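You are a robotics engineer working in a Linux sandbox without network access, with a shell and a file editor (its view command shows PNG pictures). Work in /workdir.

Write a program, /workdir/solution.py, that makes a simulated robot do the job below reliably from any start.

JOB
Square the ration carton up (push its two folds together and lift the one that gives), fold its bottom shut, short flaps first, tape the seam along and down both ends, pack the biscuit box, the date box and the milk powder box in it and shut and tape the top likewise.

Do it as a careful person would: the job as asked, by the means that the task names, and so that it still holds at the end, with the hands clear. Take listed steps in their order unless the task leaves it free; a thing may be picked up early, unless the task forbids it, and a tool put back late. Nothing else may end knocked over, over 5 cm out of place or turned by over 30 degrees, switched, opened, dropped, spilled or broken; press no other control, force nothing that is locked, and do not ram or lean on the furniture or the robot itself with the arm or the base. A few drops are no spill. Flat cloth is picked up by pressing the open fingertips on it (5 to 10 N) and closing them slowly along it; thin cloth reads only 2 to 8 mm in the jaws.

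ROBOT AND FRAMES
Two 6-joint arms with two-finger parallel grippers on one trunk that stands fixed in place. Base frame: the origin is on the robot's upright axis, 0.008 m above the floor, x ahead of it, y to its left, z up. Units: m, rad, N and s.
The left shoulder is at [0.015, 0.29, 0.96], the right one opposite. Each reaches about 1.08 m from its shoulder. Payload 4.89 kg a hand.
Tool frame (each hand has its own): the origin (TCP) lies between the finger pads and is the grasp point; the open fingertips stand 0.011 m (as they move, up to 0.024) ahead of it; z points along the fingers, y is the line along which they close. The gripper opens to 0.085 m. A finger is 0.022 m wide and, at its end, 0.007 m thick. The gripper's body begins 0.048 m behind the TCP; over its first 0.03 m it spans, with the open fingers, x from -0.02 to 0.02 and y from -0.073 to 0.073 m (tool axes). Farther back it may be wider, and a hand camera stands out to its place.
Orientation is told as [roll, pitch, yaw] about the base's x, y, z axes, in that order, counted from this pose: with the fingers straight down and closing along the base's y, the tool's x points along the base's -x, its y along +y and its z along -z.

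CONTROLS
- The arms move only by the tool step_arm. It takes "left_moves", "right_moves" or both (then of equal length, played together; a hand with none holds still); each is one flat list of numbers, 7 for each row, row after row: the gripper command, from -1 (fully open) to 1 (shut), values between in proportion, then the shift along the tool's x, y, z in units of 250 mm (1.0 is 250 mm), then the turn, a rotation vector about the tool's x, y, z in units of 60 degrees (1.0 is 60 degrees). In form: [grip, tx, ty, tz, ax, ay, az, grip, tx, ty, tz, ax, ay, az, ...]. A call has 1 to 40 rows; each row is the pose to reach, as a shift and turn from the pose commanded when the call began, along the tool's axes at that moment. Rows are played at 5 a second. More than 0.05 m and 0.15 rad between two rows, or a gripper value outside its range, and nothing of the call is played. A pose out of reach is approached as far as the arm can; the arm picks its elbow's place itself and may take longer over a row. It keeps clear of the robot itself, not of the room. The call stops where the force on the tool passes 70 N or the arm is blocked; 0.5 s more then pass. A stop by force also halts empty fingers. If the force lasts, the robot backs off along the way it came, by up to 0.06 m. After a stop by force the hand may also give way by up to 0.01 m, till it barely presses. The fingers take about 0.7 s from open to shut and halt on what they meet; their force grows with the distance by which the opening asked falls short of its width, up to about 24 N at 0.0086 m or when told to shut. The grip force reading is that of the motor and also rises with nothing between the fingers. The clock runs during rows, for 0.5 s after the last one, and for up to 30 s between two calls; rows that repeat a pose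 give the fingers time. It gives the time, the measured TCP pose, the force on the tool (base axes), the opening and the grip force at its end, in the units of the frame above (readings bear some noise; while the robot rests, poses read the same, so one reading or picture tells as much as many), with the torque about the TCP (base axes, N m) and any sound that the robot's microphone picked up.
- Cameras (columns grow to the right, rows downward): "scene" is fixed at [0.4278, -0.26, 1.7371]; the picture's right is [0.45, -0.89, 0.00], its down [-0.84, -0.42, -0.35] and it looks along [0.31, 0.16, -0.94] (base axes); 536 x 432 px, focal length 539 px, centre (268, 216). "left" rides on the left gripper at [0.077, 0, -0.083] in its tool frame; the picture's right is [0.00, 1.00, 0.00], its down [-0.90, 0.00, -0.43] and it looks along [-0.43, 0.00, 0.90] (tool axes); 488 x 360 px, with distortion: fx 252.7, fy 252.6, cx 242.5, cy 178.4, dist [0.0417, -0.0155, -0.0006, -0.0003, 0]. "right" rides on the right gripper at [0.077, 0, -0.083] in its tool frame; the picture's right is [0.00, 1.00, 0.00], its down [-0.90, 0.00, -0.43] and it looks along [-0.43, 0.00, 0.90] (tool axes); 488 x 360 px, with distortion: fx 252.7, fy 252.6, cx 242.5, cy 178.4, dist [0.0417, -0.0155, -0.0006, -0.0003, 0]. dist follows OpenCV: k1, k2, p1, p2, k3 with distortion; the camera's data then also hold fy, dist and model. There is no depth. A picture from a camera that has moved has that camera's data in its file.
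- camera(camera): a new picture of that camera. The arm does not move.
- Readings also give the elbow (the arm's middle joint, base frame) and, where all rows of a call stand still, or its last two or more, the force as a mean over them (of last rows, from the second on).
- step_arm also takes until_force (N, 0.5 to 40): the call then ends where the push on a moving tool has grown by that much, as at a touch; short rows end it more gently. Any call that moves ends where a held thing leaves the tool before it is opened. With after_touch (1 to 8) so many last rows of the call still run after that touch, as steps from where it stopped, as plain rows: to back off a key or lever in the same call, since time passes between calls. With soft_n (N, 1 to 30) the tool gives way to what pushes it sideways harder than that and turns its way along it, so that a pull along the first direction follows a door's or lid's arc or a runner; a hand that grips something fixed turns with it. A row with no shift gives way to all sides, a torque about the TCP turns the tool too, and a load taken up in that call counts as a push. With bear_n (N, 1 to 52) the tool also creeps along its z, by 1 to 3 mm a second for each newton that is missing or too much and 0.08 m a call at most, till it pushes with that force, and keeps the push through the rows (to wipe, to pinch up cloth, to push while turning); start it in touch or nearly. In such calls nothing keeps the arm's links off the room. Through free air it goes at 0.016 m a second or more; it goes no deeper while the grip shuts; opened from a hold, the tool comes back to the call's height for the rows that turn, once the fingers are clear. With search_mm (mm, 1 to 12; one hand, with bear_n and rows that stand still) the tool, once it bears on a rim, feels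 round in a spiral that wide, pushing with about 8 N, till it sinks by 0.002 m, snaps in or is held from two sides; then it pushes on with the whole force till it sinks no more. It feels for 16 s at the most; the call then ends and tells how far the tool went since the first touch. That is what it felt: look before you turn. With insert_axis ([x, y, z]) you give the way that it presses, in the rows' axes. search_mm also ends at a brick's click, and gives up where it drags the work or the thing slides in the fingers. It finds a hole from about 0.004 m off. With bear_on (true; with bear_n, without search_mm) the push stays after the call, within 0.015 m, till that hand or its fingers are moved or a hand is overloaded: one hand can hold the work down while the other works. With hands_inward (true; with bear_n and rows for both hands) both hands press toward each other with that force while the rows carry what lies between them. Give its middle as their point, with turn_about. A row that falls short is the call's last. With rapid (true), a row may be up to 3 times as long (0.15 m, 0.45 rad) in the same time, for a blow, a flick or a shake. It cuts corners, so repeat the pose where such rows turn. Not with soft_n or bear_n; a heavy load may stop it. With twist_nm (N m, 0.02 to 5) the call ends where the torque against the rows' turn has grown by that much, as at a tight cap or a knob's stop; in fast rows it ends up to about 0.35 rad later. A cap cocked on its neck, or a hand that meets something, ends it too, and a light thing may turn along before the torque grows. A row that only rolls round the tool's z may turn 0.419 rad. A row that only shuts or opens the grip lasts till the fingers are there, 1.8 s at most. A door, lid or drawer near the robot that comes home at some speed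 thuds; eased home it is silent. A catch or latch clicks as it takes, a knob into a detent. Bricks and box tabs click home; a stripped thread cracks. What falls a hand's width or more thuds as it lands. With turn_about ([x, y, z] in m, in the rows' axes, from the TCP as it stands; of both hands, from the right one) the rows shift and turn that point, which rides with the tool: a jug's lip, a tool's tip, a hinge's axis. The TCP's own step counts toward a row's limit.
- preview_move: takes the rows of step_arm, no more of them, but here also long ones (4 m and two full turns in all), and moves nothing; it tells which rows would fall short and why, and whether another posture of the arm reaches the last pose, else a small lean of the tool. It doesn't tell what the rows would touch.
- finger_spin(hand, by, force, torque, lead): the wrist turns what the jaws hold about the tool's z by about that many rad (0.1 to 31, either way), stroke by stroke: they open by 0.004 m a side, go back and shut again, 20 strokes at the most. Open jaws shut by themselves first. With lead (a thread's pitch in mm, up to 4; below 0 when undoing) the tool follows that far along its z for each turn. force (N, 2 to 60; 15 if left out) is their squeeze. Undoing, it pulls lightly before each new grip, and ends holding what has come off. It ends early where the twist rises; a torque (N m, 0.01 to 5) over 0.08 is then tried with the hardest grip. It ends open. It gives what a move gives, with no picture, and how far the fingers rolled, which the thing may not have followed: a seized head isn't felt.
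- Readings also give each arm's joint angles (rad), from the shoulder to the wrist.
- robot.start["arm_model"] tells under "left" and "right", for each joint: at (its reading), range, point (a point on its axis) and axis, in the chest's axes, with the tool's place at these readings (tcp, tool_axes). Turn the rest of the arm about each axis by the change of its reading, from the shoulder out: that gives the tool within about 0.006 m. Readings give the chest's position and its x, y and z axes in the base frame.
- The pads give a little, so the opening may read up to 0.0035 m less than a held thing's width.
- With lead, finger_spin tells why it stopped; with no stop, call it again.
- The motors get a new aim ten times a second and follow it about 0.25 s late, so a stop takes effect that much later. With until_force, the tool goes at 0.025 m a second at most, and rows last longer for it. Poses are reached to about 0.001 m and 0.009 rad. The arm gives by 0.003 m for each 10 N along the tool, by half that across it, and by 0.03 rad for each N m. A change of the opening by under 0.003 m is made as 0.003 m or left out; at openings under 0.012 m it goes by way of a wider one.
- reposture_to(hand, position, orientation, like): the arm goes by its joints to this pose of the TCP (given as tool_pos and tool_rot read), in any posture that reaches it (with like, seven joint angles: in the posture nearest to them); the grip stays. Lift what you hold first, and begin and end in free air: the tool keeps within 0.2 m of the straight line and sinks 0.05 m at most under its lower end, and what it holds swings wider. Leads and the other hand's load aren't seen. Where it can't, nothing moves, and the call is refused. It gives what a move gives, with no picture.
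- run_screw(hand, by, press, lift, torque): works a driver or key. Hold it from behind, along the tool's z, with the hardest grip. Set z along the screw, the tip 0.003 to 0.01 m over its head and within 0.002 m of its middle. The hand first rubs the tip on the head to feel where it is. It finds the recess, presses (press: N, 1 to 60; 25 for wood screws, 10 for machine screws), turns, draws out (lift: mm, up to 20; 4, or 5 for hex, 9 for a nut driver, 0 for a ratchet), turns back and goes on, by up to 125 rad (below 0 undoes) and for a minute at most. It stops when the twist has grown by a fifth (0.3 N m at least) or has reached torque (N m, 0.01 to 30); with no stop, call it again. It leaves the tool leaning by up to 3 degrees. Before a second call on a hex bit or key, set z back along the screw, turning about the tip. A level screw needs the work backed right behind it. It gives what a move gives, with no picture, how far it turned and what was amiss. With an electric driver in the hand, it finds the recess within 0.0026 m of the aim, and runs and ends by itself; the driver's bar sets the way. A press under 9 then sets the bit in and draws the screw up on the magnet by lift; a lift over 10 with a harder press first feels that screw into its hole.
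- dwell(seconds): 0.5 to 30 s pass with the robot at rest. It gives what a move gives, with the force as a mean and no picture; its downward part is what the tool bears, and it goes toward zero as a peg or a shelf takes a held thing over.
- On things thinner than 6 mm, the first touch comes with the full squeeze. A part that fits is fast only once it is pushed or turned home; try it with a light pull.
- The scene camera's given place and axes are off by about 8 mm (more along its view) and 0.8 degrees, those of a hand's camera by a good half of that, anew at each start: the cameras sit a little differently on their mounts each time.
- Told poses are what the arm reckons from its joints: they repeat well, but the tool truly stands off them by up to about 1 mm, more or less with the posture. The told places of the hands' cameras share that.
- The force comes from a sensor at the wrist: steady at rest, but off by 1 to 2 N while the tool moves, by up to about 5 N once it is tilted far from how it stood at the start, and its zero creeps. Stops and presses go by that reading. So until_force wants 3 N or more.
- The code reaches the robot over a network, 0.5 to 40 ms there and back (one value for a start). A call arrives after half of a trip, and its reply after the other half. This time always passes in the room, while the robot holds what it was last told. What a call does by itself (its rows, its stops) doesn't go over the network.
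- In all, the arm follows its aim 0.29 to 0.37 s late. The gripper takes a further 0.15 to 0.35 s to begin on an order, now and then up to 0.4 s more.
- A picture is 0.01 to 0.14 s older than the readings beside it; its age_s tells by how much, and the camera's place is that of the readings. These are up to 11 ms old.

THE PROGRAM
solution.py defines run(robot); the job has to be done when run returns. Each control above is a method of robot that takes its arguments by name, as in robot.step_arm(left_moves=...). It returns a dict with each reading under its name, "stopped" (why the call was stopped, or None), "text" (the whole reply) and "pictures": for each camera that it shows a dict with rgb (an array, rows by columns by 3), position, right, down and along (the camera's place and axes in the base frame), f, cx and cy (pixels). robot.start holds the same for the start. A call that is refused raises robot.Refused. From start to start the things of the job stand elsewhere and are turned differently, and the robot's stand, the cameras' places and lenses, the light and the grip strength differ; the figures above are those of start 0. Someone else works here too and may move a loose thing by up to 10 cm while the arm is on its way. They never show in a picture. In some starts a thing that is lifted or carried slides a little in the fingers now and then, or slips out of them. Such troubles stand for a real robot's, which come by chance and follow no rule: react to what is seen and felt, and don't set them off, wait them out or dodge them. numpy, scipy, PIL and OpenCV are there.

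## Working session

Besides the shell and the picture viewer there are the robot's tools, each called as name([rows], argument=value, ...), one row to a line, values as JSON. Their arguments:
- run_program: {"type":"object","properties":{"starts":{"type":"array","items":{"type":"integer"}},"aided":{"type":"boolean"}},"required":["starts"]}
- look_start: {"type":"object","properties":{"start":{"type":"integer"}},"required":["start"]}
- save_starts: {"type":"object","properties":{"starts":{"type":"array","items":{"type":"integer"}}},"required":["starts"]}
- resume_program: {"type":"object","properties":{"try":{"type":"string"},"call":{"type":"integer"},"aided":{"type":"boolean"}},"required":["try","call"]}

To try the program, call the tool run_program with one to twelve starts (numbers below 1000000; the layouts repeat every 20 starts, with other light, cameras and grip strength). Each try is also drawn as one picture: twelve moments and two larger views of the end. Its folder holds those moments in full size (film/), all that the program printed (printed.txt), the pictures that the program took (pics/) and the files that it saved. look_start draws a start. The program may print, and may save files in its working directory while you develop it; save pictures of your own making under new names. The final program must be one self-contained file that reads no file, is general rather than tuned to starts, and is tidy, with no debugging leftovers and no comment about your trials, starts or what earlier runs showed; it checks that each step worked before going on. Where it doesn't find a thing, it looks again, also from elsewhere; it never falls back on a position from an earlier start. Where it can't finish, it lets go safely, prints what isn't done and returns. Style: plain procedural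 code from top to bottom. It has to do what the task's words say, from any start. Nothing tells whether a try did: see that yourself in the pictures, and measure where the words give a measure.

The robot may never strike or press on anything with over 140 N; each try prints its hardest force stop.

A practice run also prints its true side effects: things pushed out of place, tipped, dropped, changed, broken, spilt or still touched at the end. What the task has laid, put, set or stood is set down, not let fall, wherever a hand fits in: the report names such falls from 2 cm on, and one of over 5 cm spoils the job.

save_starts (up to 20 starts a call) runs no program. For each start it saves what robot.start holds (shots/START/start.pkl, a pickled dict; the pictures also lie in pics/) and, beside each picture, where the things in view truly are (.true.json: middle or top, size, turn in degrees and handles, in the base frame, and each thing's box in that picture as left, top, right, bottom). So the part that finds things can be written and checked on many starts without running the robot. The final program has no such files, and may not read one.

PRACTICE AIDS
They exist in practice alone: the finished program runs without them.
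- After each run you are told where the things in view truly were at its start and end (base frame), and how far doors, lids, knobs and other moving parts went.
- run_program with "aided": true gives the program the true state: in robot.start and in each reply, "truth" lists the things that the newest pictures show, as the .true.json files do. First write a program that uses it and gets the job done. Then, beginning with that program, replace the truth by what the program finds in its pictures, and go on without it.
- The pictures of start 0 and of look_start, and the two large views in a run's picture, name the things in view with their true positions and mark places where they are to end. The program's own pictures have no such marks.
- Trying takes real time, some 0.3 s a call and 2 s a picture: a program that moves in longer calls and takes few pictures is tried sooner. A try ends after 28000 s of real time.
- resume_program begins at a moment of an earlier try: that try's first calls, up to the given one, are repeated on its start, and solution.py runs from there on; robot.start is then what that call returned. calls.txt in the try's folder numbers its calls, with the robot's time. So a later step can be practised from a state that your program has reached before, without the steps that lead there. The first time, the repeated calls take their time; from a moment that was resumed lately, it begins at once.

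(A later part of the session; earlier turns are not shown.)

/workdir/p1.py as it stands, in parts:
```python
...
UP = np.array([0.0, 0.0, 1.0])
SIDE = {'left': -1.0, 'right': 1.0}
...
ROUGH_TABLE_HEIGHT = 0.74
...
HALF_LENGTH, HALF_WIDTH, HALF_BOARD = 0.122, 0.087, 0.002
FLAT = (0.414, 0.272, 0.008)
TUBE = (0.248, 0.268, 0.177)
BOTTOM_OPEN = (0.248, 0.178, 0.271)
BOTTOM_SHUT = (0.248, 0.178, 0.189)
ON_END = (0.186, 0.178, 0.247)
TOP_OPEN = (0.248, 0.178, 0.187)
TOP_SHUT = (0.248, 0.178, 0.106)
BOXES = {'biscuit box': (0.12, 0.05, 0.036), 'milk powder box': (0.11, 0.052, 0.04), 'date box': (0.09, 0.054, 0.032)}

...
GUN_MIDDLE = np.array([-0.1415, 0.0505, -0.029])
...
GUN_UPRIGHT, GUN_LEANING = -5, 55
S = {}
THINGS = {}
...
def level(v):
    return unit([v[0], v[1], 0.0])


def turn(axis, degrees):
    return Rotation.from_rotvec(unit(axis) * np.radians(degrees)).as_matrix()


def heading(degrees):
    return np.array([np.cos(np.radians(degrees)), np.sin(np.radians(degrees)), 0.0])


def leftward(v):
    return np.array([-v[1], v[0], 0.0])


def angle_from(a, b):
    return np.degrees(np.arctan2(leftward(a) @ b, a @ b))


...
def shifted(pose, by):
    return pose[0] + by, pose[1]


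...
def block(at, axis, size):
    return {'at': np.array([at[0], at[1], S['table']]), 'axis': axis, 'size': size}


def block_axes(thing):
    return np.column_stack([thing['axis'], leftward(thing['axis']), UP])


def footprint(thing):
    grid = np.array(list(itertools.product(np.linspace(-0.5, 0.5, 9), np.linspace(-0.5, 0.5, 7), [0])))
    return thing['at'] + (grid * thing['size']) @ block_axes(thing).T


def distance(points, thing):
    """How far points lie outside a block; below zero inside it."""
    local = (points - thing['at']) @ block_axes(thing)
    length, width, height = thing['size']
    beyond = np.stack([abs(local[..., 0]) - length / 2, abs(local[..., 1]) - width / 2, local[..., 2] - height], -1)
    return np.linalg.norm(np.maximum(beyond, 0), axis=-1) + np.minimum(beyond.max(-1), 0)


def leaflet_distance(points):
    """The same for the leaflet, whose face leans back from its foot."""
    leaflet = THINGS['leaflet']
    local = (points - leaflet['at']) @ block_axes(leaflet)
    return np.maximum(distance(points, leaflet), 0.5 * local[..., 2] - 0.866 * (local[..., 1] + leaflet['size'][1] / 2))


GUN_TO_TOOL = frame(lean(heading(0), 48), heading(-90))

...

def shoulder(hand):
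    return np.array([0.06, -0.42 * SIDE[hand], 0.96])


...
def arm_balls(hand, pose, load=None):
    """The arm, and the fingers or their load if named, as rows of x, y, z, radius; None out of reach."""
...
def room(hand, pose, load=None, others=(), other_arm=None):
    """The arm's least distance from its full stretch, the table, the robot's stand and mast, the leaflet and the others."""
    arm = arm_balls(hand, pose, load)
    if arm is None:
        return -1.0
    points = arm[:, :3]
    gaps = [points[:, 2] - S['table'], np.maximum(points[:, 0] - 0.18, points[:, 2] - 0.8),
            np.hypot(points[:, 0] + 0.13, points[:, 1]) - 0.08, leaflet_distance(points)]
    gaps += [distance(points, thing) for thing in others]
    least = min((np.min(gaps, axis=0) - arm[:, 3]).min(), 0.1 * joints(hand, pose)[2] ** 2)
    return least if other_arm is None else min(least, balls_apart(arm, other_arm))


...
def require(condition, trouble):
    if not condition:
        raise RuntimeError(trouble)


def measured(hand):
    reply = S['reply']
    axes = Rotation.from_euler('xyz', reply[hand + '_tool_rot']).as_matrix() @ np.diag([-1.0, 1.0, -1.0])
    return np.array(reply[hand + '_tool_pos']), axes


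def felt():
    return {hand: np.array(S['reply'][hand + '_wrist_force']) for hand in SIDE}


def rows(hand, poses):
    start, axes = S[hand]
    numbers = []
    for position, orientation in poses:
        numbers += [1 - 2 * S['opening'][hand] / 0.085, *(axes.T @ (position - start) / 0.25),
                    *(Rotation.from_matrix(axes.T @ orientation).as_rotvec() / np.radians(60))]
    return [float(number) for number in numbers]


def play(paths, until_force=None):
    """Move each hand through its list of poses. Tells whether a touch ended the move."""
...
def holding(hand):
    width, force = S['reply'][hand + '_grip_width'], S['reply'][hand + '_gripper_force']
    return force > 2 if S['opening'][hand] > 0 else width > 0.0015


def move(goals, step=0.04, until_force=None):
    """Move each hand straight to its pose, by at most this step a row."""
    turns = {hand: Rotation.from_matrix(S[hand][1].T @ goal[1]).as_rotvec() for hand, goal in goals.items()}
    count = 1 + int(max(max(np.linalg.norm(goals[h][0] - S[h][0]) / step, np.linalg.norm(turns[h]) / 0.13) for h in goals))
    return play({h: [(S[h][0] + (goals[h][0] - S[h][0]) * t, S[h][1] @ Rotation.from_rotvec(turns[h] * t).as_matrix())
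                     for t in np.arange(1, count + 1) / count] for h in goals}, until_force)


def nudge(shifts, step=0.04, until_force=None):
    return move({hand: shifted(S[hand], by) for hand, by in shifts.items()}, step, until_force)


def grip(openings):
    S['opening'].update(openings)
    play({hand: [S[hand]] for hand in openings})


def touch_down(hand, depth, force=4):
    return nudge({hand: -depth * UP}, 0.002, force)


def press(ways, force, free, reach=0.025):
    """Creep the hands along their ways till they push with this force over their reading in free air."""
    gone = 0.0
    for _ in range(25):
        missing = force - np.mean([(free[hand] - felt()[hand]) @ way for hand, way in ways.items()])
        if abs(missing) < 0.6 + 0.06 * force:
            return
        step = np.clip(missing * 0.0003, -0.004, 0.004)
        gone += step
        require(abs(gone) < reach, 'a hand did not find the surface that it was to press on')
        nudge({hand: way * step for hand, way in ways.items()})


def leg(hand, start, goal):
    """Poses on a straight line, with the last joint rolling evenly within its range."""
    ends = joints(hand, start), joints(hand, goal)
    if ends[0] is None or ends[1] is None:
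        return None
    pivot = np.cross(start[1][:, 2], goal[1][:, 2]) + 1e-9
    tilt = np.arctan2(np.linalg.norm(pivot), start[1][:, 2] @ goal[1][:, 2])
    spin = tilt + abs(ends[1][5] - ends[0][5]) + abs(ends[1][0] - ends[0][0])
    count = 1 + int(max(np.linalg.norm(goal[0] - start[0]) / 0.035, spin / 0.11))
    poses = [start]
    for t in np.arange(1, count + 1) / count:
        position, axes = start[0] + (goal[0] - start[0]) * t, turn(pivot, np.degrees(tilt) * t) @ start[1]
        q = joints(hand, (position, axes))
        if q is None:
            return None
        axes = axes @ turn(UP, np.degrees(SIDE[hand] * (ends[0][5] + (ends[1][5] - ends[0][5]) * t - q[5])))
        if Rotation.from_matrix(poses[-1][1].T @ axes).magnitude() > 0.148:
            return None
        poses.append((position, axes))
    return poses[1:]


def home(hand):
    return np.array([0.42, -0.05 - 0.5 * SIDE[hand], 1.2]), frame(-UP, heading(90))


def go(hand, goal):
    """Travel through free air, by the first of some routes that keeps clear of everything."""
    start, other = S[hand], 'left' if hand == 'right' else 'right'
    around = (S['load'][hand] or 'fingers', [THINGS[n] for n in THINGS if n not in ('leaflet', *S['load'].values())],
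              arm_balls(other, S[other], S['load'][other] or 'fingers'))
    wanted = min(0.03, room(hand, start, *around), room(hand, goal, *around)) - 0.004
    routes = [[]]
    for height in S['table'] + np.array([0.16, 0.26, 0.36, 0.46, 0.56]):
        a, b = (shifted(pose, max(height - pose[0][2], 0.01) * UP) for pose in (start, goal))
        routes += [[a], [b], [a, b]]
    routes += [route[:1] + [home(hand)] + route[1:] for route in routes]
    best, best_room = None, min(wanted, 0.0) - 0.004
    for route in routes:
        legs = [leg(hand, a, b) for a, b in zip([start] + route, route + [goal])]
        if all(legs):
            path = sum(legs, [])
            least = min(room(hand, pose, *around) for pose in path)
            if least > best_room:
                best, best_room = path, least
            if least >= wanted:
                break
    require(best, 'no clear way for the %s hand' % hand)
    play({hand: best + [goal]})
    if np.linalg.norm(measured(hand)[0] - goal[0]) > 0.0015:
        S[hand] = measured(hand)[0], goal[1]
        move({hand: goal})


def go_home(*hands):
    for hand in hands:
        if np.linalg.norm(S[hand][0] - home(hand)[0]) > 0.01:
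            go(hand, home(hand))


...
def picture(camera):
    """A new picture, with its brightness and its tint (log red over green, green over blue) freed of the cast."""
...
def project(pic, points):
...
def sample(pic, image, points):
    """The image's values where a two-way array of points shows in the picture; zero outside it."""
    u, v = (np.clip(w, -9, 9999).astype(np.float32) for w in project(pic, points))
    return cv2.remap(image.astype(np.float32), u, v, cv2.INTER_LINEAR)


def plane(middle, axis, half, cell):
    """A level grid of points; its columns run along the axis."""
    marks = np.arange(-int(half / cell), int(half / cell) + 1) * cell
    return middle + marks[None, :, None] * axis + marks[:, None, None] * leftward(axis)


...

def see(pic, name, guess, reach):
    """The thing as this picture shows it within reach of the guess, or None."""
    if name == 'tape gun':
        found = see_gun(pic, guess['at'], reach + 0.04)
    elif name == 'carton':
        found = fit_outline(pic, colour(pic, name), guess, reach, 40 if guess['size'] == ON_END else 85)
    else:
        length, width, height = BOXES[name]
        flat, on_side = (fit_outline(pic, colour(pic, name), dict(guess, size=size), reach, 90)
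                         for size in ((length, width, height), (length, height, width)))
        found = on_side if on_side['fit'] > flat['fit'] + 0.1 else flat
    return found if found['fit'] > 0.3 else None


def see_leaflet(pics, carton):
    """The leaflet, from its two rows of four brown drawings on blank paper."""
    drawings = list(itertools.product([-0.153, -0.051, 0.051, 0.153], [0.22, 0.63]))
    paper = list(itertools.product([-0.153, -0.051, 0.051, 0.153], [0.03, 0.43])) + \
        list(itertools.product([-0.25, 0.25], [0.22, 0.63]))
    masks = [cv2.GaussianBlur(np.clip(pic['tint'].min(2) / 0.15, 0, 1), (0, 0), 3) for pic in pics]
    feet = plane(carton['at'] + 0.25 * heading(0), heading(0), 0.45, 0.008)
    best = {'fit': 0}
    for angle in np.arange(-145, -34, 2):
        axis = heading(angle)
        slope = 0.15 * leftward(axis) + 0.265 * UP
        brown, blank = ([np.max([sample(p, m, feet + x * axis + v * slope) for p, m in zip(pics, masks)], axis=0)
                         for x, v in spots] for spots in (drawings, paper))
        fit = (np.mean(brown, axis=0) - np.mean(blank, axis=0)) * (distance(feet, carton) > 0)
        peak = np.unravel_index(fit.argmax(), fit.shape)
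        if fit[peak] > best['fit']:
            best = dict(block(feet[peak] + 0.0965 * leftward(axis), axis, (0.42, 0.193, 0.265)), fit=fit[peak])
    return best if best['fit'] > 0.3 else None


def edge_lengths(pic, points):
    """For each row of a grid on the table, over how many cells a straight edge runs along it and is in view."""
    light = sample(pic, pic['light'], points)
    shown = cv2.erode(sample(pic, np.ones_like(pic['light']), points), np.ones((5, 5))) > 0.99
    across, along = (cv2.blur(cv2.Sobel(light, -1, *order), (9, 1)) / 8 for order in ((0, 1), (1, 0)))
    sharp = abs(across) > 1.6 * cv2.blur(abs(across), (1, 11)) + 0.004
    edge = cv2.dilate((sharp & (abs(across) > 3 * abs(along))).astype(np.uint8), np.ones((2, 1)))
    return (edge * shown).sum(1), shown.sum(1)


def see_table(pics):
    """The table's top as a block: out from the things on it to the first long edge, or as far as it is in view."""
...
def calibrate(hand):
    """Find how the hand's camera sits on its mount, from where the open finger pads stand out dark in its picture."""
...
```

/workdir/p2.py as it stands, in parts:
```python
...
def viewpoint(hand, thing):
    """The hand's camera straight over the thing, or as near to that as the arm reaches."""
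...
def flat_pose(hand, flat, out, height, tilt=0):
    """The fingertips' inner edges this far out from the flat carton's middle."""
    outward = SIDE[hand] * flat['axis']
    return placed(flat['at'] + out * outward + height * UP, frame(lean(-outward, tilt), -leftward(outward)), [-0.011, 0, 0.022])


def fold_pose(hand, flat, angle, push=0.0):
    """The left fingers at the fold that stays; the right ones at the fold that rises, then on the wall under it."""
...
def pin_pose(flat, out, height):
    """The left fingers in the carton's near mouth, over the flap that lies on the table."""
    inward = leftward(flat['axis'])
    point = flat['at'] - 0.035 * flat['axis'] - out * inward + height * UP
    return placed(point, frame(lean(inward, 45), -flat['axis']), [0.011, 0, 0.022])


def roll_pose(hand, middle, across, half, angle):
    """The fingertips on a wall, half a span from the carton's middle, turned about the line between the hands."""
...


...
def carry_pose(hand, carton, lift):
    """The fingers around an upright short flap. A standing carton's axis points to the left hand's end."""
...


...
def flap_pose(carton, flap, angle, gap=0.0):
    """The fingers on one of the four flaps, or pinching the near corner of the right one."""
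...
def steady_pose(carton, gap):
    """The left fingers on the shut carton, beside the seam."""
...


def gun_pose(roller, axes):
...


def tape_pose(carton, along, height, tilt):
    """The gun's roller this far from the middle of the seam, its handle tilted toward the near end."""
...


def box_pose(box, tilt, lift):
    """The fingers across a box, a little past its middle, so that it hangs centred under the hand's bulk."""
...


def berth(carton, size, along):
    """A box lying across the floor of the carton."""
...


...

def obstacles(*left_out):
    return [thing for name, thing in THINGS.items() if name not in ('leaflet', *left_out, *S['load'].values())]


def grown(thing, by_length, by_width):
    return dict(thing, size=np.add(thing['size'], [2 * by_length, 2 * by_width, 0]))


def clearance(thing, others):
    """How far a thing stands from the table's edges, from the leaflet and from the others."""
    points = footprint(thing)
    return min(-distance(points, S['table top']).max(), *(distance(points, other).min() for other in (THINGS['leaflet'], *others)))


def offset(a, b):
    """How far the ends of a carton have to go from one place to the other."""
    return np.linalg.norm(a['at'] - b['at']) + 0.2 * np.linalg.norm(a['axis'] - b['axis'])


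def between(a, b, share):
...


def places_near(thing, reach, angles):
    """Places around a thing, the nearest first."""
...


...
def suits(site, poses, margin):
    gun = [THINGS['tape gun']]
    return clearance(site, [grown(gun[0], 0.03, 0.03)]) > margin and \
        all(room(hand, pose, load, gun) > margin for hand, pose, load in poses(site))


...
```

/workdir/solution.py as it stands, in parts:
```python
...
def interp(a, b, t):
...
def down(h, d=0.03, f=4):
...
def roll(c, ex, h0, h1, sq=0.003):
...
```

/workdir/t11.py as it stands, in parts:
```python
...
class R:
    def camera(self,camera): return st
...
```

```bash
cd /workdir && python3 - <<'E'
s=open('p1.py').read()
a=s.index('def distance(points, thing):'); b=s.index('GUN_TO_TOOL = ')
s=s[:a]+'''def distance(points, thing):
    """How far points lie outside a block; below zero inside it. The leaflet's face leans back from its foot."""
    local = (points - thing['at']) @ block_axes(thing)
    length, width, height = thing['size']
    beyond = np.stack([abs(local[..., 0]) - length / 2, abs(local[..., 1]) - width / 2, local[..., 2] - height], -1)
    outside = np.linalg.norm(np.maximum(beyond, 0), axis=-1) + np.minimum(beyond.max(-1), 0)
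    if thing['size'] == LEAFLET:
        return np.maximum(outside, 0.5 * local[..., 2] - 0.866 * (local[..., 1] + width / 2))
    return outside


def obstacles(*left_out):
    return [thing for name, thing in THINGS.items() if name not in (*left_out, *S['load'].values())]


'''+s[b:]
s=s.replace("BOXES = {'biscuit box': (0.12, 0.05, 0.036), 'milk powder box': (0.11, 0.052, 0.04), 'date box': (0.09, 0.054, 0.032)}",
"BOXES = {'biscuit box': (0.12, 0.05, 0.036), 'date box': (0.09, 0.054, 0.032), 'milk powder box': (0.11, 0.052, 0.04)}\nLEAFLET = (0.42, 0.193, 0.265)")
s=s.replace("axis, (0.42, 0.193, 0.265)), fit","axis, LEAFLET), fit")
s=s.replace("the robot's stand and mast, the leaflet and the others.","the robot's stand and mast and the others.")
s=s.replace("0.08, leaflet_distance(points)]","0.08]")
s=s.replace("""    around = (S['load'][hand] or 'fingers', [THINGS[n] for n in THINGS if n not in ('leaflet', *S['load'].values())],
              arm_balls(other, S[other], S['load'][other] or 'fingers'))""","""    around = S['load'][hand] or 'fingers', obstacles(), arm_balls(other, S[other], S['load'][other] or 'fingers')""")
a=s.index('def felt():'); b=s.index('def rows(')
s=s[:a]+'''def tare(*hands):
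    for hand in hands:
        S['zero'][hand] = np.array(S['reply'][hand + '_wrist_force'])


def push(ways):
    """How hard the hands push along their ways, over their last reading in free air."""
    return np.mean([(S['zero'][hand] - S['reply'][hand + '_wrist_force']) @ way for hand, way in ways.items()])


'''+s[b:]
a=s.index('def press('); b=s.index('def leg(')
s=s[:a]+'''def press(ways, force, reach=0.025):
    """Creep the hands along their ways till they push with this force."""
    gone = 0.0
    for _ in range(25):
        missing = force - push(ways)
        if abs(missing) < 0.7 + 0.06 * force:
            return
        step = np.clip(missing * 0.00035, -0.005, 0.005)
        gone += step
        require(abs(gone) < reach, 'a hand did not find the surface that it was to press on')
        nudge({hand: way * step for hand, way in ways.items()}, 0.002)


'''+s[b:]
s=s.replace('''def grip(openings):''','''def approach(goals):
    require(not move(goals, 0.005, 7), 'the fingers met something on their way')


def grip(openings):''')
open('p1.py','w').write(s)
s=open('p2.py').read()
a=s.index('def obstacles('); b=s.index('def grown(')
s=s[:a]+s[b:]
s=s.replace("""    return dict(thing, size=np.add(thing['size'], [2 * by_length, 2 * by_width, 0]))""","""    length, width, height = thing['size']
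    return dict(thing, size=(length + 2 * by_length, width + 2 * by_width, height))""")
s=s.replace("""    gun = [THINGS['tape gun']]
    return clearance(site, [grown(gun[0], 0.03, 0.03)]) > margin and \\
        all(room(hand, pose, load, gun) > margin for hand, pose, load in poses(site))""","""    fixed = obstacles('carton', *BOXES)
    return clearance(site) > margin and all(room(hand, pose, load, fixed) > margin for hand, pose, load in poses(site))""")
a=s.index('def clearance('); b=s.index('def offset(')
s=s[:a]+'''def clearance(thing, others=()):
    """How far a thing stands from the table's edges, the leaflet, the tape gun and the others."""
    points = footprint(thing)
    others = THINGS['leaflet'], grown(THINGS['tape gun'], 0.02, 0.02), *others
    return min(-distance(points, S['table top']).max(), *(distance(points, other).min() for other in others))


'''+s[b:]
open('p2.py','w').write(s)
E
cat > p3.py <<'E'


# ---------------------------------------------------------------- looking around

def search(hand, name, guess):
    """Look all over the table for a thing, first with the scene camera, then from several places with the hand's."""
    go_home(hand)
    found = see(picture('scene'), name, guess, 0.7)
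    for x, y in ((0, 0), (0.15, 0.2), (0, 0.4), (0.25, 0.45)):
        if not found:
            go(hand, shifted(home(hand), [x, y * SIDE[hand], 0]))
            found = see(picture(hand), name, guess, 0.7)
    require(found, 'the %s is nowhere to be seen' % name)
    return found


def look_at(hand, name, *outlines):
    """Find a thing with the hand's camera squarely over it. For the carton, tell which of the outlines it has."""
    S['opening'][hand] = 0.085
    for _ in range(4):
        before = THINGS[name]
        go(hand, viewpoint(hand, before))
        pic = picture(hand)
        found = [see(pic, name, dict(before, size=size), 0.15) for size in outlines or [before['size']]]
        THINGS[name] = max(filter(None, found), key=lambda thing: thing['fit']) if any(found) else search(hand, name, before)
        if any(found) and np.linalg.norm(THINGS[name]['at'] - before['at']) < 0.03:
            return THINGS[name]
    raise RuntimeError('the %s cannot be made out from above' % name)


def confirm(hand, name):
    """A last look before the hand closes in, in case someone has moved the thing."""
    found = see(picture(hand), name, THINGS[name], 0.15)
    require(found and np.linalg.norm(found['at'] - THINGS[name]['at']) < 0.012, 'the %s has been moved' % name)


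def survey():
    """Find the things and the table's edges, feel the table's height and learn how the hand cameras sit."""
    move({hand: home(hand) for hand in SIDE})
    pics = [picture(camera) for camera in ('scene', 'left', 'right')]
    ahead = block([0.6, -0.15], heading(-90), FLAT)
    for name in ('carton', 'leaflet', 'tape gun', *BOXES):
        hand = 'left' if name in BOXES else 'right'
        THINGS[name] = see(pics[0], name, ahead, 0.7) or search(hand, name, ahead)
        go_home(hand)
    S['table top'] = see_table(pics)

    flat = THINGS['carton']
    for hand in SIDE:
        go(hand, flat_pose(hand, flat, 0.15, 0.09))
        calibrate(hand)
    go_home('right')

    spots = places_near(block(S['left'][0], flat['axis'], (0.05, 0.08, 0)), 0.3, [0])
    spot = next((spot for spot in spots if clearance(spot, obstacles()) > 0.05 and
                 room('left', flat_pose('left', spot, 0, 0), None, obstacles()) > 0.03), None)
    require(spot, 'there is no bare spot to feel the table at')
    S['opening']['left'] = 0.05
    go('left', flat_pose('left', spot, 0, 0.05))
    require(touch_down('left', 0.1), 'the table is not where the cameras show it')
    S['table'] = measured('left')[0][2] - 0.022
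    for name, thing in THINGS.items():
        THINGS[name] = block(thing['at'], thing['axis'], thing['size'])
    nudge({'left': 0.06 * UP})
    go_home('left')


# ---------------------------------------------------------------- handling the boxes and the gun

def attempt(step, *arguments):
    """Do a step. After a mishap, clear the hands and do it again; each step begins by looking."""
    for tries_left in (3, 2, 1, 0):
        try:
            return step(*arguments)
        except RuntimeError as trouble:
            if not tries_left:
                raise
            print('Trying again:', trouble)
            clear_hands(*SIDE)


def clear_hands(*hands):
    """Put back what the hands carry, let go of the carton and go home."""
    for hand in hands:
        if not S['load'][hand]:
            grip({hand: min(S['reply'][hand + '_grip_width'] + 0.015, 0.085)})
    nudge({hand: 0.04 * UP - 0.07 * S[hand][1][:, 2] for hand in hands}, 0.01)
    for hand in hands:
        if S['load'][hand] == 'tape gun':
            put_gun_back()
        elif S['load'][hand]:
            set_box_down(hand, THINGS[S['load'][hand]], S['tilt'], 0.06)
        go_home(hand)


def box_grasps(box):
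    """The ways to take a box that are within reach, the plainest first: hand, tilt, and the box by either end."""
    for tilt, hand in itertools.product((0, 20, 35), SIDE):
        away = np.copysign(1, box['axis'] @ (box['at'] - shoulder(hand)))
        for turned in (dict(box, axis=sign * box['axis']) for sign in (away, -away)):
            if all(room(hand, box_pose(turned, tilt, lift), None, obstacles(*BOXES)) > 0.01 for lift in (0, 0.1)):
                yield hand, tilt, turned


def pick_box(name):
    """Take a box with a light grip and lift it. Gives the hand."""
    hand = next(box_grasps(THINGS[name]), ['left'])[0]
    go_home(other(hand))
    grasp = next(box_grasps(look_at(hand, name)), None)
    require(grasp, 'the %s is out of reach' % name)
    hand, S['tilt'], box = grasp
    THINGS[name] = box
    go_home(other(hand))
    go(hand, box_pose(box, S['tilt'], 0.08))
    confirm(hand, name)
    S['opening'][hand] = BOXES[name][1] + 0.02
    move({hand: box_pose(box, S['tilt'], 0.045)}, 0.01)
    approach({hand: box_pose(box, S['tilt'], 0)})
    for opening in np.arange(BOXES[name][1] - 0.003, BOXES[name][2] - 0.006, -0.003):
        grip({hand: opening})
        if holding(hand):
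            S['load'][hand] = name
            nudge({hand: 0.06 * UP}, 0.015)
            return hand
    raise RuntimeError('the fingers missed the ' + name)


def set_box_down(hand, place, tilt, height):
    """Bring the box over a place at this height, lower it till it stands, and let go."""
    go(hand, box_pose(place, tilt, height))
    touched = move({hand: box_pose(place, tilt, 0.012)}, 0.005, 7) or touch_down(hand, 0.03)
    require(touched and S[hand][0][2] < box_pose(place, tilt, 0.02)[0][2], 'the box did not come down on its place')
    THINGS[S['load'][hand]], S['load'][hand] = place, None
    grip({hand: S['opening'][hand] + 0.012})
    nudge({hand: height * UP}, 0.02)


def parked(name, box, zones, margin):
    """Whether the box lies apart from the others and the zones, where the left hand takes it from straight above."""
    return clearance(box, [*zones, *(grown(THINGS[n], 0.02, 0.02) for n in BOXES if n != name)]) > margin and \
        next(box_grasps(dict(box, at=box['at'] + margin * level(box['at'] - shoulder('left')))), [])[:2] == ('left', 0)


def park_box(name, zones):
    hand = pick_box(name)
    for place in places_near(THINGS[name], 0.5, (-90, -45, 0, 45, 90)):
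        if parked(name, place, zones, 0.025) and \
                all(room(hand, box_pose(place, S['tilt'], lift), None, obstacles()) > 0.015 for lift in (0, 0.1)):
            return set_box_down(hand, place, S['tilt'], 0.06)
    raise RuntimeError('there is no room to set the %s aside' % name)


def clear_zones(zones):
    """Set aside the boxes that are in the way, first the one with most room for the fingers."""
    def finger_room(name):
        fingers = footprint(dict(THINGS[name], size=(0.045, 0.09, 0)))
        return min(distance(fingers, THINGS[n]).min() for n in BOXES if n != name)

    for _ in BOXES:
        in_the_way = [name for name in BOXES if not parked(name, THINGS[name], zones, 0.0)]
        if in_the_way:
            attempt(park_box, max(in_the_way, key=finger_room), zones)


def lying_gun_pose(lift):
    gun = THINGS['tape gun']
    return gun_pose(gun['at'] - block_axes(gun) @ GUN_MIDDLE + lift * UP, block_axes(gun))


def pick_gun():
    look_at('right', 'tape gun')
    go('right', lying_gun_pose(0.09))
    confirm('right', 'tape gun')
    S['opening']['right'] = 0.055
    move({'right': lying_gun_pose(0.05)}, 0.01)
    approach({'right': lying_gun_pose(0)})
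    grip({'right': 0.0})
    require(0.017 < S['reply']['right_grip_width'] < 0.027, "the fingers missed the tape gun's handle")
    S['load']['right'] = 'tape gun'
    nudge({'right': 0.08 * UP}, 0.015)


def put_gun_back():
    go('right', lying_gun_pose(0.06))
    require(move({'right': lying_gun_pose(-0.01)}, 0.003, 6), 'the tape gun did not come down on the table')
    S['load']['right'] = None
    grip({'right': 0.055})
    nudge({'right': 0.08 * UP}, 0.02)


# ---------------------------------------------------------------- handling the carton

def carry(shift, axis=UP, degrees=0.0):
    """Move both hands as one: shift them, and turn them about the point between their fingertips."""
    middle = np.mean([S[hand][0] + S[hand][1] @ S['contact'] for hand in SIDE], axis=0)
    count = 1 + int(max(np.linalg.norm(shift) / 0.012, abs(degrees) / 3))
    turns = [(t, turn(axis, t * degrees)) for t in np.arange(1, count + 1) / count]
    play({hand: [(middle + t * shift + r @ (S[hand][0] - middle), r @ S[hand][1]) for t, r in turns] for hand in SIDE})


def make_room():
    """Choose the site for shutting, set boxes aside and slide the flat carton to where both hands can square it."""
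    for tolerance in (0.001, 0.001, 0.021, 0.03, 0.045):
        go_home('left')
        flat = look_at('right', 'carton')
        goal = find_site(flat, squaring_poses)
        S['site'] = find_site(block([0.53, 0.03], heading(160), BOTTOM_OPEN), closing_poses)
        clear_zones([grown(S['site'], 0.09, 0.07), grown(flat, 0.01, 0.01), grown(between(flat, goal, 0.5), 0.02, 0.02),
                     grown(goal, 0.05, 0.13)])
        if offset(flat, goal) < tolerance:
            return
        S['opening'].update(left=0.085, right=0.085)
        for hand in SIDE:
            go(hand, flat_pose(hand, flat, 0.13, 0.13))
        confirm('right', 'carton')
        S['opening'].update(left=0.05, right=0.05)
        move({hand: flat_pose(hand, flat, 0.13, 0.018) for hand in SIDE}, 0.02)
        tare(*SIDE)
        for hand in SIDE:
            press({hand: -UP}, 10)
        S['contact'] = np.zeros(3)
        carry(goal['at'] - flat['at'], UP, angle_from(flat['axis'], goal['axis']))
        nudge({hand: 0.05 * UP for hand in SIDE}, 0.01)
        THINGS['carton'] = goal
    raise RuntimeError('the flat carton does not slide to its place')


def square_up():
    """Push the folds together, lift the right one, and bend the creases past square till the walls stay upright."""
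    flat = THINGS['carton']
    inward = {hand: -SIDE[hand] * flat['axis'] for hand in SIDE}
    S['opening'].update(left=0.085, right=0.085)
    for hand in SIDE:
        go(hand, flat_pose(hand, flat, 0.17, 0.15))
    confirm('right', 'carton')
    S['opening'].update(left=0.05, right=0.05)
    move({hand: flat_pose(hand, flat, FLAT[0] / 2 + 0.012, 0.025) for hand in SIDE}, 0.025)
    approach({hand: flat_pose(hand, flat, FLAT[0] / 2 + 0.012, 0.0015) for hand in SIDE})
    tare(*SIDE)
    nudge({hand: 0.01 * inward[hand] for hand in SIDE}, 0.002)
    press(inward, 32)
    squeeze = (S['left'][0] - fold_pose('left', flat, 0)[0]) @ flat['axis']
    angles = [*np.linspace(2.5, 10, 20), *np.linspace(11, 30, 15), *np.linspace(32, 85, 25)]
    play({hand: [fold_pose(hand, flat, a, np.interp(a, [6, 30], [squeeze, 0])) for a in angles] for hand in SIDE})
    play({hand: [fold_pose(hand, flat, a) for a in np.linspace(85, 15, 25)] for hand in SIDE})

    nudge({'left': 0.06 * UP - 0.03 * flat['axis']}, 0.01)
    nudge({'left': 0.05 * UP - 0.2 * leftward(flat['axis'])})
    move({'left': pin_pose(flat, 0.17, 0.06)})
    move({'left': pin_pose(flat, 0.122, 0.012)}, 0.01)
    tare('left')
    press({'left': -UP}, 12)
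    THINGS['carton'] = tube = block(flat['at'] - 0.085 * flat['axis'], flat['axis'], TUBE)
    wall, bend = 30, 124
    for _ in range(6):
        play({'right': [fold_pose('right', flat, a) for a in np.linspace(wall - 15, bend, 40)]})
        S['reply'] = S['robot'].dwell(seconds=15)
        play({'right': [fold_pose('right', flat, a) for a in np.linspace(bend, 60, 20)]})
        nudge({'right': 0.1 * UP})
        top = look_at('right', 'carton')
        THINGS['carton'] = tube
        wall = np.degrees(np.arccos(np.clip((top['at'] - tube['at']) @ flat['axis'] / 0.17, -1, 1)))
        if wall > 87:
            break
        bend = min(bend + 90 - wall, 155)
        S['opening']['right'] = 0.05
        go('right', shifted(fold_pose('right', flat, wall - 15), 0.08 * UP))
        move({'right': fold_pose('right', flat, wall - 15)}, 0.02)
    move({'left': pin_pose(flat, 0.122, 0.015)}, 0.004)
    move({'left': pin_pose(flat, 0.175, 0.05)}, 0.02)
    nudge({'left': 0.2 * UP})
    require(abs(wall - 90) < 10, "the carton's walls do not stay upright")


def tip_over(middle, across, half, result, landing):
    """Squeeze two walls about this middle, lift the carton, tip it a quarter turn away and set it down."""
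    inward = {hand: -SIDE[hand] * across for hand in SIDE}
    for hand in ('right', 'left'):
        S['opening'][hand] = 0.06
        go(hand, roll_pose(hand, middle, across, half + 0.05, 40))
    approach({hand: roll_pose(hand, middle, across, half + 0.006, 40) for hand in SIDE})
    tare(*SIDE)
    press(inward, 10)
    S['contact'] = np.array([-0.011, 0, 0.019])
    carry((S['table'] + 0.205 - middle[2]) * UP)
    carry(np.zeros(3), across, -90)
    THINGS['carton'] = result
    require(push(inward) > 3, 'the carton slipped from between the hands')
    carry((landing + 0.012 - 0.205) * UP)
    nudge({hand: -0.022 * UP for hand in SIDE}, 0.0015, 3.5)
    nudge({hand: -0.05 * inward[hand] for hand in SIDE}, 0.005)


def stand_bottom_up():
    tube = THINGS['carton']
    tip_over(tube['at'] + 0.089 * UP, tube['axis'], HALF_LENGTH + HALF_BOARD, block(tube['at'], -tube['axis'], BOTTOM_OPEN), 0.136)
    go_home('left')
    require(look_at('right', 'carton', BOTTOM_OPEN, TUBE)['size'] == BOTTOM_OPEN, 'the carton does not stand on its flaps')


def turn_upright():
    """Tip the carton twice, end over end, onto its taped bottom."""
    go_home('left')
    carton = look_at('right', 'carton', BOTTOM_SHUT, ON_END)
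    near = carton['axis']
    if carton['size'] == BOTTOM_SHUT:
        on_end = block(carton['at'] + 0.041 * near, near, ON_END)
        tip_over(carton['at'] + 0.135 * UP, leftward(near), HALF_WIDTH + HALF_BOARD, on_end, 0.124)
        go_home('left')
        carton = look_at('right', 'carton', BOTTOM_SHUT, ON_END)
        near = carton['axis']
    require(carton['size'] == ON_END, 'the carton does not stand on its end')
    upright = block(carton['at'] - 0.041 * near, near, TOP_OPEN)
    tip_over(upright['at'] + 0.124 * UP, leftward(near), HALF_WIDTH + HALF_BOARD, upright, 0.054)


def bring_to_site():
    """Carry the open carton by its short flaps to the site, unless it stands there."""
    for _ in range(4):
        go_home('left')
        carton = look_at('right', 'carton')
        if offset(carton, S['site']) < 0.02:
            return carton
        for hand in ('right', 'left'):
            S['opening'][hand] = 0.07
            go(hand, carry_pose(hand, carton, 0.07))
        approach({hand: carry_pose(hand, carton, 0) for hand in SIDE})
        for opening in (0.012, 0.0):
            grip({hand: opening for hand in SIDE})
        require(all(holding(hand) for hand in SIDE), 'the fingers missed a flap')
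        S['contact'] = np.zeros(3)
        carry(0.07 * UP)
        carry(S['site']['at'] - carton['at'], UP, angle_from(carton['axis'], S['site']['axis']))
        THINGS['carton'] = dict(S['site'], size=carton['size'])
        carry(-0.05 * UP)
        nudge({hand: -0.022 * UP for hand in SIDE}, 0.002, 4)
        grip({hand: 0.04 for hand in SIDE})
        nudge({hand: 0.07 * UP for hand in SIDE}, 0.02)
    raise RuntimeError('the carton does not come to stand at its site')


def shut_flaps():
    """Fold the short flaps, then the long ones. The left hand stays, holding them down across the seam."""
    carton = bring_to_site()

    def come_to(hand, flap, opening):
        S['opening'][hand] = opening
        go(hand, shifted(flap_pose(carton, flap, 0, 0.02), 0.07 * UP))
        approach({hand: flap_pose(carton, flap, 0, 0.02)})
        move({hand: flap_pose(carton, flap, 0)}, 0.008)

    def fold(hand, flap, start, end):
        play({hand: [flap_pose(carton, flap, angle) for angle in np.linspace(start, end, (end - start) // 4 + 1)]})

    come_to('right', 'far', 0.085)
    come_to('left', 'near', 0.0)
    angles = np.linspace(0, 94, 30)
    play({'right': [flap_pose(carton, 'far', angle) for angle in angles],
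          'left': [flap_pose(carton, 'near', np.interp(angle, [0, 30, 65], [0, 35, 95])) for angle in angles]})
    nudge({'left': 0.11 * UP + 0.05 * carton['axis']})

    S['opening']['left'] = 0.045
    move({'left': flap_pose(carton, 'corner', 0, 0.06)})
    move({'left': flap_pose(carton, 'corner', 0)}, 0.015)
    for opening in (0.012, 0.0):
        grip({'left': opening})
    require(holding('left'), 'the fingers missed the long flap')
    fold('left', 'corner', 0, 62)
    left = -leftward(carton['axis'])
    nudge({'right': 0.02 * UP + 0.005 * left}, 0.005)
    nudge({'right': 0.06 * UP + 0.01 * left})
    S['opening']['right'] = 0.0
    move({'right': flap_pose(carton, 'right', 62, 0.04)})
    tare('right')
    move({'right': flap_pose(carton, 'right', 62, -0.001)}, 0.006)
    grip({'left': 0.015})
    move({'left': flap_pose(carton, 'corner', 62, 0.06)}, 0.015)
    fold('right', 'right', 62, 90)
    press({'right': -UP}, 10)

    move({'left': shifted(flap_pose(carton, 'corner', 30, 0.09), 0.06 * UP)})
    S['opening']['left'] = 0.05
    move({'left': shifted(flap_pose(carton, 'left', 0, 0.02), 0.06 * UP)})
    tare('left')
    move({'left': flap_pose(carton, 'left', 0, 0.018)}, 0.02)
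    fold('left', 'left', 0, 90)
    nudge({'left': -0.006 * UP}, 0.003)
    nudge({'right': 0.1 * UP - 0.05 * left}, 0.02)
    press({'left': -UP}, 24)
    THINGS['carton'] = dict(carton, size=BOTTOM_SHUT if carton['size'] == BOTTOM_OPEN else TOP_SHUT)
    require(abs(measured('left')[0][2] - flap_pose(carton, 'left', 90)[0][2]) < 0.006, 'the flaps do not lie flat')


def lay_tape(start, end, way, tilt, rips):
    """Roll the gun along the carton between two places, pressing it on; the tape is heard coming off the roll."""
    carton = THINGS['carton']
    first, last = tape_pose(carton, *start, tilt), tape_pose(carton, *end, tilt)
    strokes = round(np.linalg.norm(last[0] - first[0]) / 0.02)
    for force in (8, 10, 13):
        move({'right': shifted(first, -0.02 * way)}, 0.008)
        tare('right')
        S['heard'].clear()
        press({'right': way}, force, 0.035)
        for _ in range(strokes):
            nudge({'right': (last[0] - first[0]) / strokes}, 0.004)
            press({'right': way}, force)
        if S['heard'].count('rip') >= rips:
            return
        move({'right': shifted(last, -0.02 * way)}, 0.004)
    raise RuntimeError('the tape does not take')


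def tape_seam():
    """One strip: up the far end, along the seam and down the near end, where it is torn off on the gun's blade."""
    carton = THINGS['carton']
    near, left = carton['axis'], -leftward(carton['axis'])
    wall = HALF_LENGTH + HALF_BOARD
    pick_gun()
    go('right', tape_pose(carton, -wall - 0.03, 0.05, GUN_UPRIGHT))
    press({'left': -UP}, 24)
    lay_tape((-wall, -0.052), (-wall, -0.008), near, GUN_UPRIGHT, 3)
    move({'right': tape_pose(carton, -wall - 0.014, 0.02, GUN_UPRIGHT)}, 0.004)
    lay_tape((-0.112, 0), (-0.01, 0), -UP, GUN_UPRIGHT, 6)

    nudge({'left': 0.03 * UP + 0.01 * near}, 0.005)
    nudge({'left': 0.1 * left + 0.03 * UP})
    go('left', steady_pose(carton, 0.04))
    move({'left': steady_pose(carton, 0.004)}, 0.01)
    tare('left')
    press({'left': -UP}, 24)
    lay_tape((-0.01, 0), (0.112, 0), -UP, GUN_UPRIGHT, 6)
    move({'right': tape_pose(carton, wall + 0.02, 0.016, GUN_UPRIGHT)}, 0.004)
    move({'right': tape_pose(carton, wall + 0.02, 0.016, GUN_LEANING)})
    lay_tape((wall, -0.008), (wall, -0.052), -near, GUN_LEANING, 3)
    move({'right': tape_pose(carton, wall + 0.04, 0.1, GUN_LEANING - 20)}, 0.008)
    require('snap' in S['heard'], 'the tape did not tear off')
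    nudge({'left': 0.06 * UP + 0.02 * left}, 0.008)
    put_gun_back()


def spread_boxes(carton):
    """Open the fingers between the two boxes in the carton, which slides them apart for the third."""
    gap = berth(carton, BOXES['date box'], 0)
    S['opening']['left'] = 0.0
    go('left', box_pose(gap, 0, 0.2))
    approach({'left': box_pose(gap, 0, 0.008)})
    for opening in (0.03, 0.06, 0.08, 0.06):
        grip({'left': opening})
    nudge({'left': 0.2 * UP}, 0.02)


def pack(name, along):
    go_home('right')
    carton = look_at('left', 'carton')
    require(pick_box(name) == 'left' and S['tilt'] == 0, 'the %s is beyond the left hand' % name)
    set_box_down('left', berth(carton, THINGS[name]['size'], along), 0, 0.22)


def run(robot):
    S.update(robot=robot, reply=robot.start, table=ROUGH_TABLE_HEIGHT, heard=[], mount={}, cast={}, zero={},
             opening=dict.fromkeys(SIDE, 0.085), load=dict.fromkeys(SIDE))
    S.update({hand: measured(hand) for hand in SIDE})
    THINGS.clear()
    steps = [(survey,), (make_room,), (square_up,), (stand_bottom_up,), (shut_flaps,), (tape_seam,), (turn_upright,),
             (bring_to_site,), (pack, 'biscuit box', -0.04), (pack, 'date box', 0.04), (lambda: spread_boxes(THINGS['carton']),),
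             (pack, 'milk powder box', 0.0), (shut_flaps,), (tape_seam,), (go_home, 'left', 'right')]
    dev_run(steps)
E
python3 - <<'E'
s=open('/workdir/p1.py').read()
s=s.replace('''    start, other = S[hand], 'left' if hand == 'right' else 'right'
    around = S['load'][hand] or 'fingers', obstacles(), arm_balls(other, S[other], S['load'][other] or 'fingers')''','''    start, idle = S[hand], other(hand)
    around = S['load'][hand] or 'fingers', obstacles(), arm_balls(idle, S[idle], S['load'][idle] or 'fingers')''')
s=s.replace('''def shoulder(hand):''','''def other(hand):
    return 'left' if hand == 'right' else 'right'


def shoulder(hand):''')
s=s.replace('''    elif name == 'carton':
        found = fit_outline''','''    elif name == 'leaflet':
        found = see_leaflet(pic, THINGS['carton'])
    elif name == 'carton':
        found = fit_outline''')
a=s.index('def see_leaflet('); b=s.index('def edge_lengths(')
new='''def see_leaflet(pic, carton):
    """The leaflet behind the carton, from its two rows of four brown drawings on blank paper."""
    drawings = list(itertools.product([-0.153, -0.051, 0.051, 0.153], [0.22, 0.63]))
    paper = [*itertools.product([-0.153, -0.051, 0.051, 0.153], [0.03, 0.43]), *itertools.product([-0.25, 0.25], [0.22, 0.63])]
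    mask = np.clip(pic['tint'].min(2) / 0.15, 0, 1)
    cv2.fillConvexPoly(mask, cv2.convexHull(np.column_stack(project(pic, footprint(carton))).astype(np.int32)), 0)
    mask = cv2.GaussianBlur(mask, (0, 0), 3)
    feet = plane(carton['at'] + 0.3 * leftward(carton['axis']), carton['axis'], 0.25, 0.006)
    best = {'fit': -np.inf}
    for angle in np.arange(-40, 41, 2):
        axis = turn(UP, angle) @ carton['axis']
        slope = 0.15 * leftward(axis) + LEAFLET[2] * UP
        brown, blank = (np.mean([sample(pic, mask, feet + x * axis + v * slope) for x, v in spots], axis=0)
                        for spots in (drawings, paper))
        peak = np.unravel_index((brown - blank).argmax(), brown.shape)
        if (brown - blank)[peak] > best['fit']:
            best = dict(block(feet[peak] + LEAFLET[1] / 2 * leftward(axis), axis, LEAFLET), fit=(brown - blank)[peak])
    return best


'''
s=s[:a]+s[b:]
a=s.index('def see(pic')
s=s[:a]+new+s[a:]
open('/workdir/p1.py','w').write(s)
E
cat > dev.py <<'E'


# ======================= development wrapper
import pickle, base64, traceback, time, json
np.set_printoptions(precision=3, suppress=True, linewidth=200)
LOG = open('log.txt', 'w'); D = {'n': 0, 'T': {}}
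def log(*a):
    print('%4d' % D['n'], *a, file=LOG); LOG.flush()
class Proxy:
    def __init__(self, r): self.r = r; self.start = r.start; self.Refused = r.Refused
    def __getattr__(self, k):
        def f(**a):
            D['n'] += 1; r = getattr(self.r, k)(**a)
            if k == 'camera':
                D['new'] = {t['name'].replace('ration carton ', ''): t for t in r.get('truth', [])}; D['T'].update(D['new'])
                pickle.dump((r['pictures'][a['camera']], a['camera'], D['new'], {k: v for k, v in S.items() if k not in ('robot', 'reply')}, {k: v for k, v in S['reply'].items() if k != 'pictures'}, dict(THINGS)), open('cam%04d.pkl' % D['n'], 'wb')) if KEEP else None
            elif r.get('stopped') and 'as much as' not in r['stopped']: log('STOP', r['stopped'][:110])
            elif 'out of reach' in r['text']: log('REACH', [l for l in r['text'].split('\n') if 'reach' in l])
            if 'heard' in r['text']: log('  ', [l for l in r['text'].split('\n') if 'heard' in l]) if VERBOSE or 'rip' not in r['text'].split('heard')[1][:6] else None
            return r
        return f
def flaps():
    return ' '.join('%s=%.0f' % (''.join(w[0] for w in n.split()), t['now']) for n, t in sorted(D.get('new', {}).items()) if 'now' in t and abs(t['now']) >= 1.5)
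def true_of(name, size):
    T = D.get('new', {})
    if name != 'carton':
        t = T.get('red tape gun' if name == 'tape gun' else name)
        return t and (np.array(t['centre']), t['yaw'])
    t = T.get('ration carton')
    if t and size == FLAT: return np.array(t['centre']) + 0.085 * heading(t['yaw']), t['yaw']
    if t and size == TUBE: return np.array(t['centre']), t['yaw']
    if 'left wall' in T and 'right wall' in T and size != ON_END:
        a, b = np.array(T['left wall']['centre']), np.array(T['right wall']['centre'])
        return (a + b) / 2, angle_from(heading(0), level(b - a))
_see = see
def see(pic, name, guess, reach):
    f = _see(pic, name, guess, reach); t = f and true_of(name, f['size']); e = ''
    if t: e = 'ERR %s mm %.1f deg' % (np.round(1000 * (f['at'] - t[0]) @ block_axes(f))[:2], (angle_from(heading(t[1]), f['axis']) + 90) % 180 - 90)
    log('see', name, f and '%s %.0f h%.3f fit %.2f' % (f['at'][:2], angle_from(heading(0), f['axis']), f['size'][2], f['fit']), e, flaps() if name == 'carton' else '')
    return f
_press = press
def press(ways, force, *a):
    p = {h: S[h][0] for h in ways}; n = D['n']; _press(ways, force, *a)
    if VERBOSE: log('press', '+'.join(ways), '%.1f/%d' % (push(ways), force), 'went %.1f' % np.mean([1000 * (S[h][0] - p[h]) @ ways[h] for h in ways]), 'calls', D['n'] - n, *[measured(h)[0] for h in ways])
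_grip = grip
def grip(o):
    _grip(o)
    if VERBOSE: log('grip', o, [(S['reply'][h + '_grip_width'], S['reply'][h + '_gripper_force']) for h in o])
_find_site = find_site
def find_site(*a):
    f = _find_site(*a); log('site', f['at'][:2], '%.0f' % angle_from(heading(0), f['axis']), 'off %.3f' % offset(f, a[0])); return f
def dev_run(steps):
    S['robot'] = Proxy(S['robot']); first = 0
    if RESUME:
        first, D['n'], s, t = pickle.loads(base64.b64decode(RESUME)); S.update(s); THINGS.update(t)
    for i, step in enumerate(steps):
        if i < first: continue
        pickle.dump((i, D['n'], {k: v for k, v in S.items() if k not in ('robot', 'reply')}, dict(THINGS)), open('state%02d.pkl' % i, 'wb'))
        if i > LAST: break
        log('=== step', i, step[0].__name__, *step[1:], 't=%.0f' % S['reply']['time_s'])
        try: step[0](*step[1:])
        except Exception as e:
            log('FAILED', repr(e), [(f.name, f.lineno) for f in traceback.extract_tb(e.__traceback__)][1:]); print('FAILED', i, e)
            for c in ('left', 'right', 'scene'): S['robot'].camera(camera=c)
            log(flaps(), [S['reply'][h + '_wrist_force'] for h in SIDE]); return
        if i == 0: log('table %.4f' % S['table'], [t['foot_top_z'][0] for n, t in D['T'].items() if n == 'date box'], {h: np.round(m * 1000, 1) for h, m in S['mount'].items()})
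        if VERBOSE: S['robot'].camera(camera='scene'); log('after', flaps())
E
cat > mk.sh <<'E'
#!/bin/bash
# mk.sh LAST VERBOSE [run step]
cd /workdir; cat p1.py p2.py p3.py dev.py > solution.py
R=None
if [ -n "$3" ]; then f=$(ls -d runs/$3_*)/state$(printf %02d $4).pkl; R="'$(base64 -w0 $f)'"; python3 -c "import pickle;print('resume at call',pickle.load(open('$f','rb'))[1])"; fi
echo "LAST, VERBOSE, KEEP, RESUME = $1, $2, True, $R" >> solution.py
python3 -m py_compile solution.py
E
chmod +x mk.sh; ./mk.sh 99 1
```

```text
(no output)
```

run_program(starts=[16], aided=true)

```text
start 16: the program ran to its end; ended at 127 s after 63 calls; force stops 0; side effects: none; picture: runs/037_start16/film.png
truly, at the start (base frame, m): ration carton middle [0.419, -0.167, 0.742], turned -85.0 degrees; biscuit box middle [0.298, 0.154, 0.758], turned -78.0 degrees; ration carton inside top [0.375, -0.171, 0.829], turned -85.0 degrees; date box middle [0.413, 0.021, 0.756], turned 152.0 degrees; milk powder box middle [0.532, 0.141, 0.76], turned -12.0 degrees; ration carton back top flap middle [0.529, -0.327, 0.752], turned to 0.0 degrees (shut 90.0, open 0.0); ration carton back wall middle [0.435, -0.336, 0.752], turned to 178.0 degrees (shut 90.0, open 0.0); red tape gun middle [0.49, -0.603, 0.769], turned 15.0 degrees; ration carton back bottom flap middle [0.342, -0.345, 0.752], turned to 0.0 degrees (shut 90.0, open 0.0); ration carton front top flap middle [0.512, -0.158, 0.742], turned to 0.0 degrees (shut 90.0, open 0.0); leaflet middle [0.819, -0.214, 0.873], turned -85.0 degrees; ration carton left top flap middle [0.505, -0.124, 0.749], turned to 0.0 degrees (shut 90.0, open 0.0); ration carton left wall middle [0.416, -0.132, 0.749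], turned to 2.0 degrees (shut 90.0, open 0.0); ration carton front bottom flap middle [0.326, -0.176, 0.742], turned to 0.0 degrees (shut 90.0, open 0.0); ration carton left bottom flap middle [0.326, -0.141, 0.749], turned to 0.0 degrees (shut 90.0, open 0.0)
truly, at the end (base frame, m): ration carton middle [0.419, -0.167, 0.742], turned -85.0 degrees; biscuit box middle [0.276, 0.233, 0.758], turned -79.0 degrees; ration carton inside top [0.375, -0.171, 0.829], turned -85.0 degrees; date box middle [0.713, 0.162, 0.756], turned 153.0 degrees; milk powder box middle [0.573, 0.261, 0.76], turned -11.0 degrees; ration carton left wall middle [0.416, -0.132, 0.749], turned to 2.0 degrees (shut 90.0, open 0.0); ration carton right wall middle [0.439, -0.371, 0.745], turned to 2.0 degrees (shut 90.0, open 0.0); ration carton back wall middle [0.435, -0.336, 0.752], turned to 178.0 degrees (shut 90.0, open 0.0); ration carton left bottom flap middle [0.326, -0.141, 0.749], turned to 0.0 degrees (shut 90.0, open 0.0); ration carton right bottom flap middle [0.349, -0.38, 0.745], turned to -0.0 degrees (shut 90.0, open 0.0); ration carton left top flap middle [0.505, -0.124, 0.749], turned to 0.0 degrees (shut 90.0, open 0.0); ration carton back bottom flap middle [0.342, -0.345, 0.752], turned to 0.0 degrees (shut 90.0, open 0.0); ration carton right top flap middle [0.528, -0.363, 0.745], turned to -0.0 degrees (shut 90.0, open 0.0); ration carton back top flap middle [0.529, -0.327, 0.752], turned to 0.0 degrees (shut 90.0, open 0.0); ration carton front bottom flap middle [0.326, -0.176, 0.742], turned to 0.0 degrees (shut 90.0, open 0.0); ration carton front top flap middle [0.512, -0.158, 0.742], turned to 0.0 degrees (shut 90.0, open 0.0)
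truly, parts that move: ration carton back top flap turns from 90 (shut) to 0 (open) degrees: 0 at the start, 0 to 0 on the way, 0 at the end; ration carton back wall turns from 90 (shut) to 0 (open) degrees: 178 at the start, 178 to 178 on the way, 178 at the end; ration carton back bottom flap turns from 90 (shut) to 0 (open) degrees: 0 at the start, 0 to 0 on the way, 0 at the end; ration carton front top flap turns from 90 (shut) to 0 (open) degrees: 0 at the start, 0 to 0 on the way, 0 at the end; ration carton left top flap turns from 90 (shut) to 0 (open) degrees: 0 at the start, 0 to 0 on the way, 0 at the end; ration carton left wall turns from 90 (shut) to 0 (open) degrees: 2 at the start, 2 to 2 on the way, 2 at the end; ration carton front bottom flap turns from 90 (shut) to 0 (open) degrees: 0 at the start, 0 to 0 on the way, 0 at the end; ration carton left bottom flap turns from 90 (shut) to 0 (open) degrees: 0 at the start, 0 to 0 on the way, 0 at the end
FAILED 1 the carton has been moved
```

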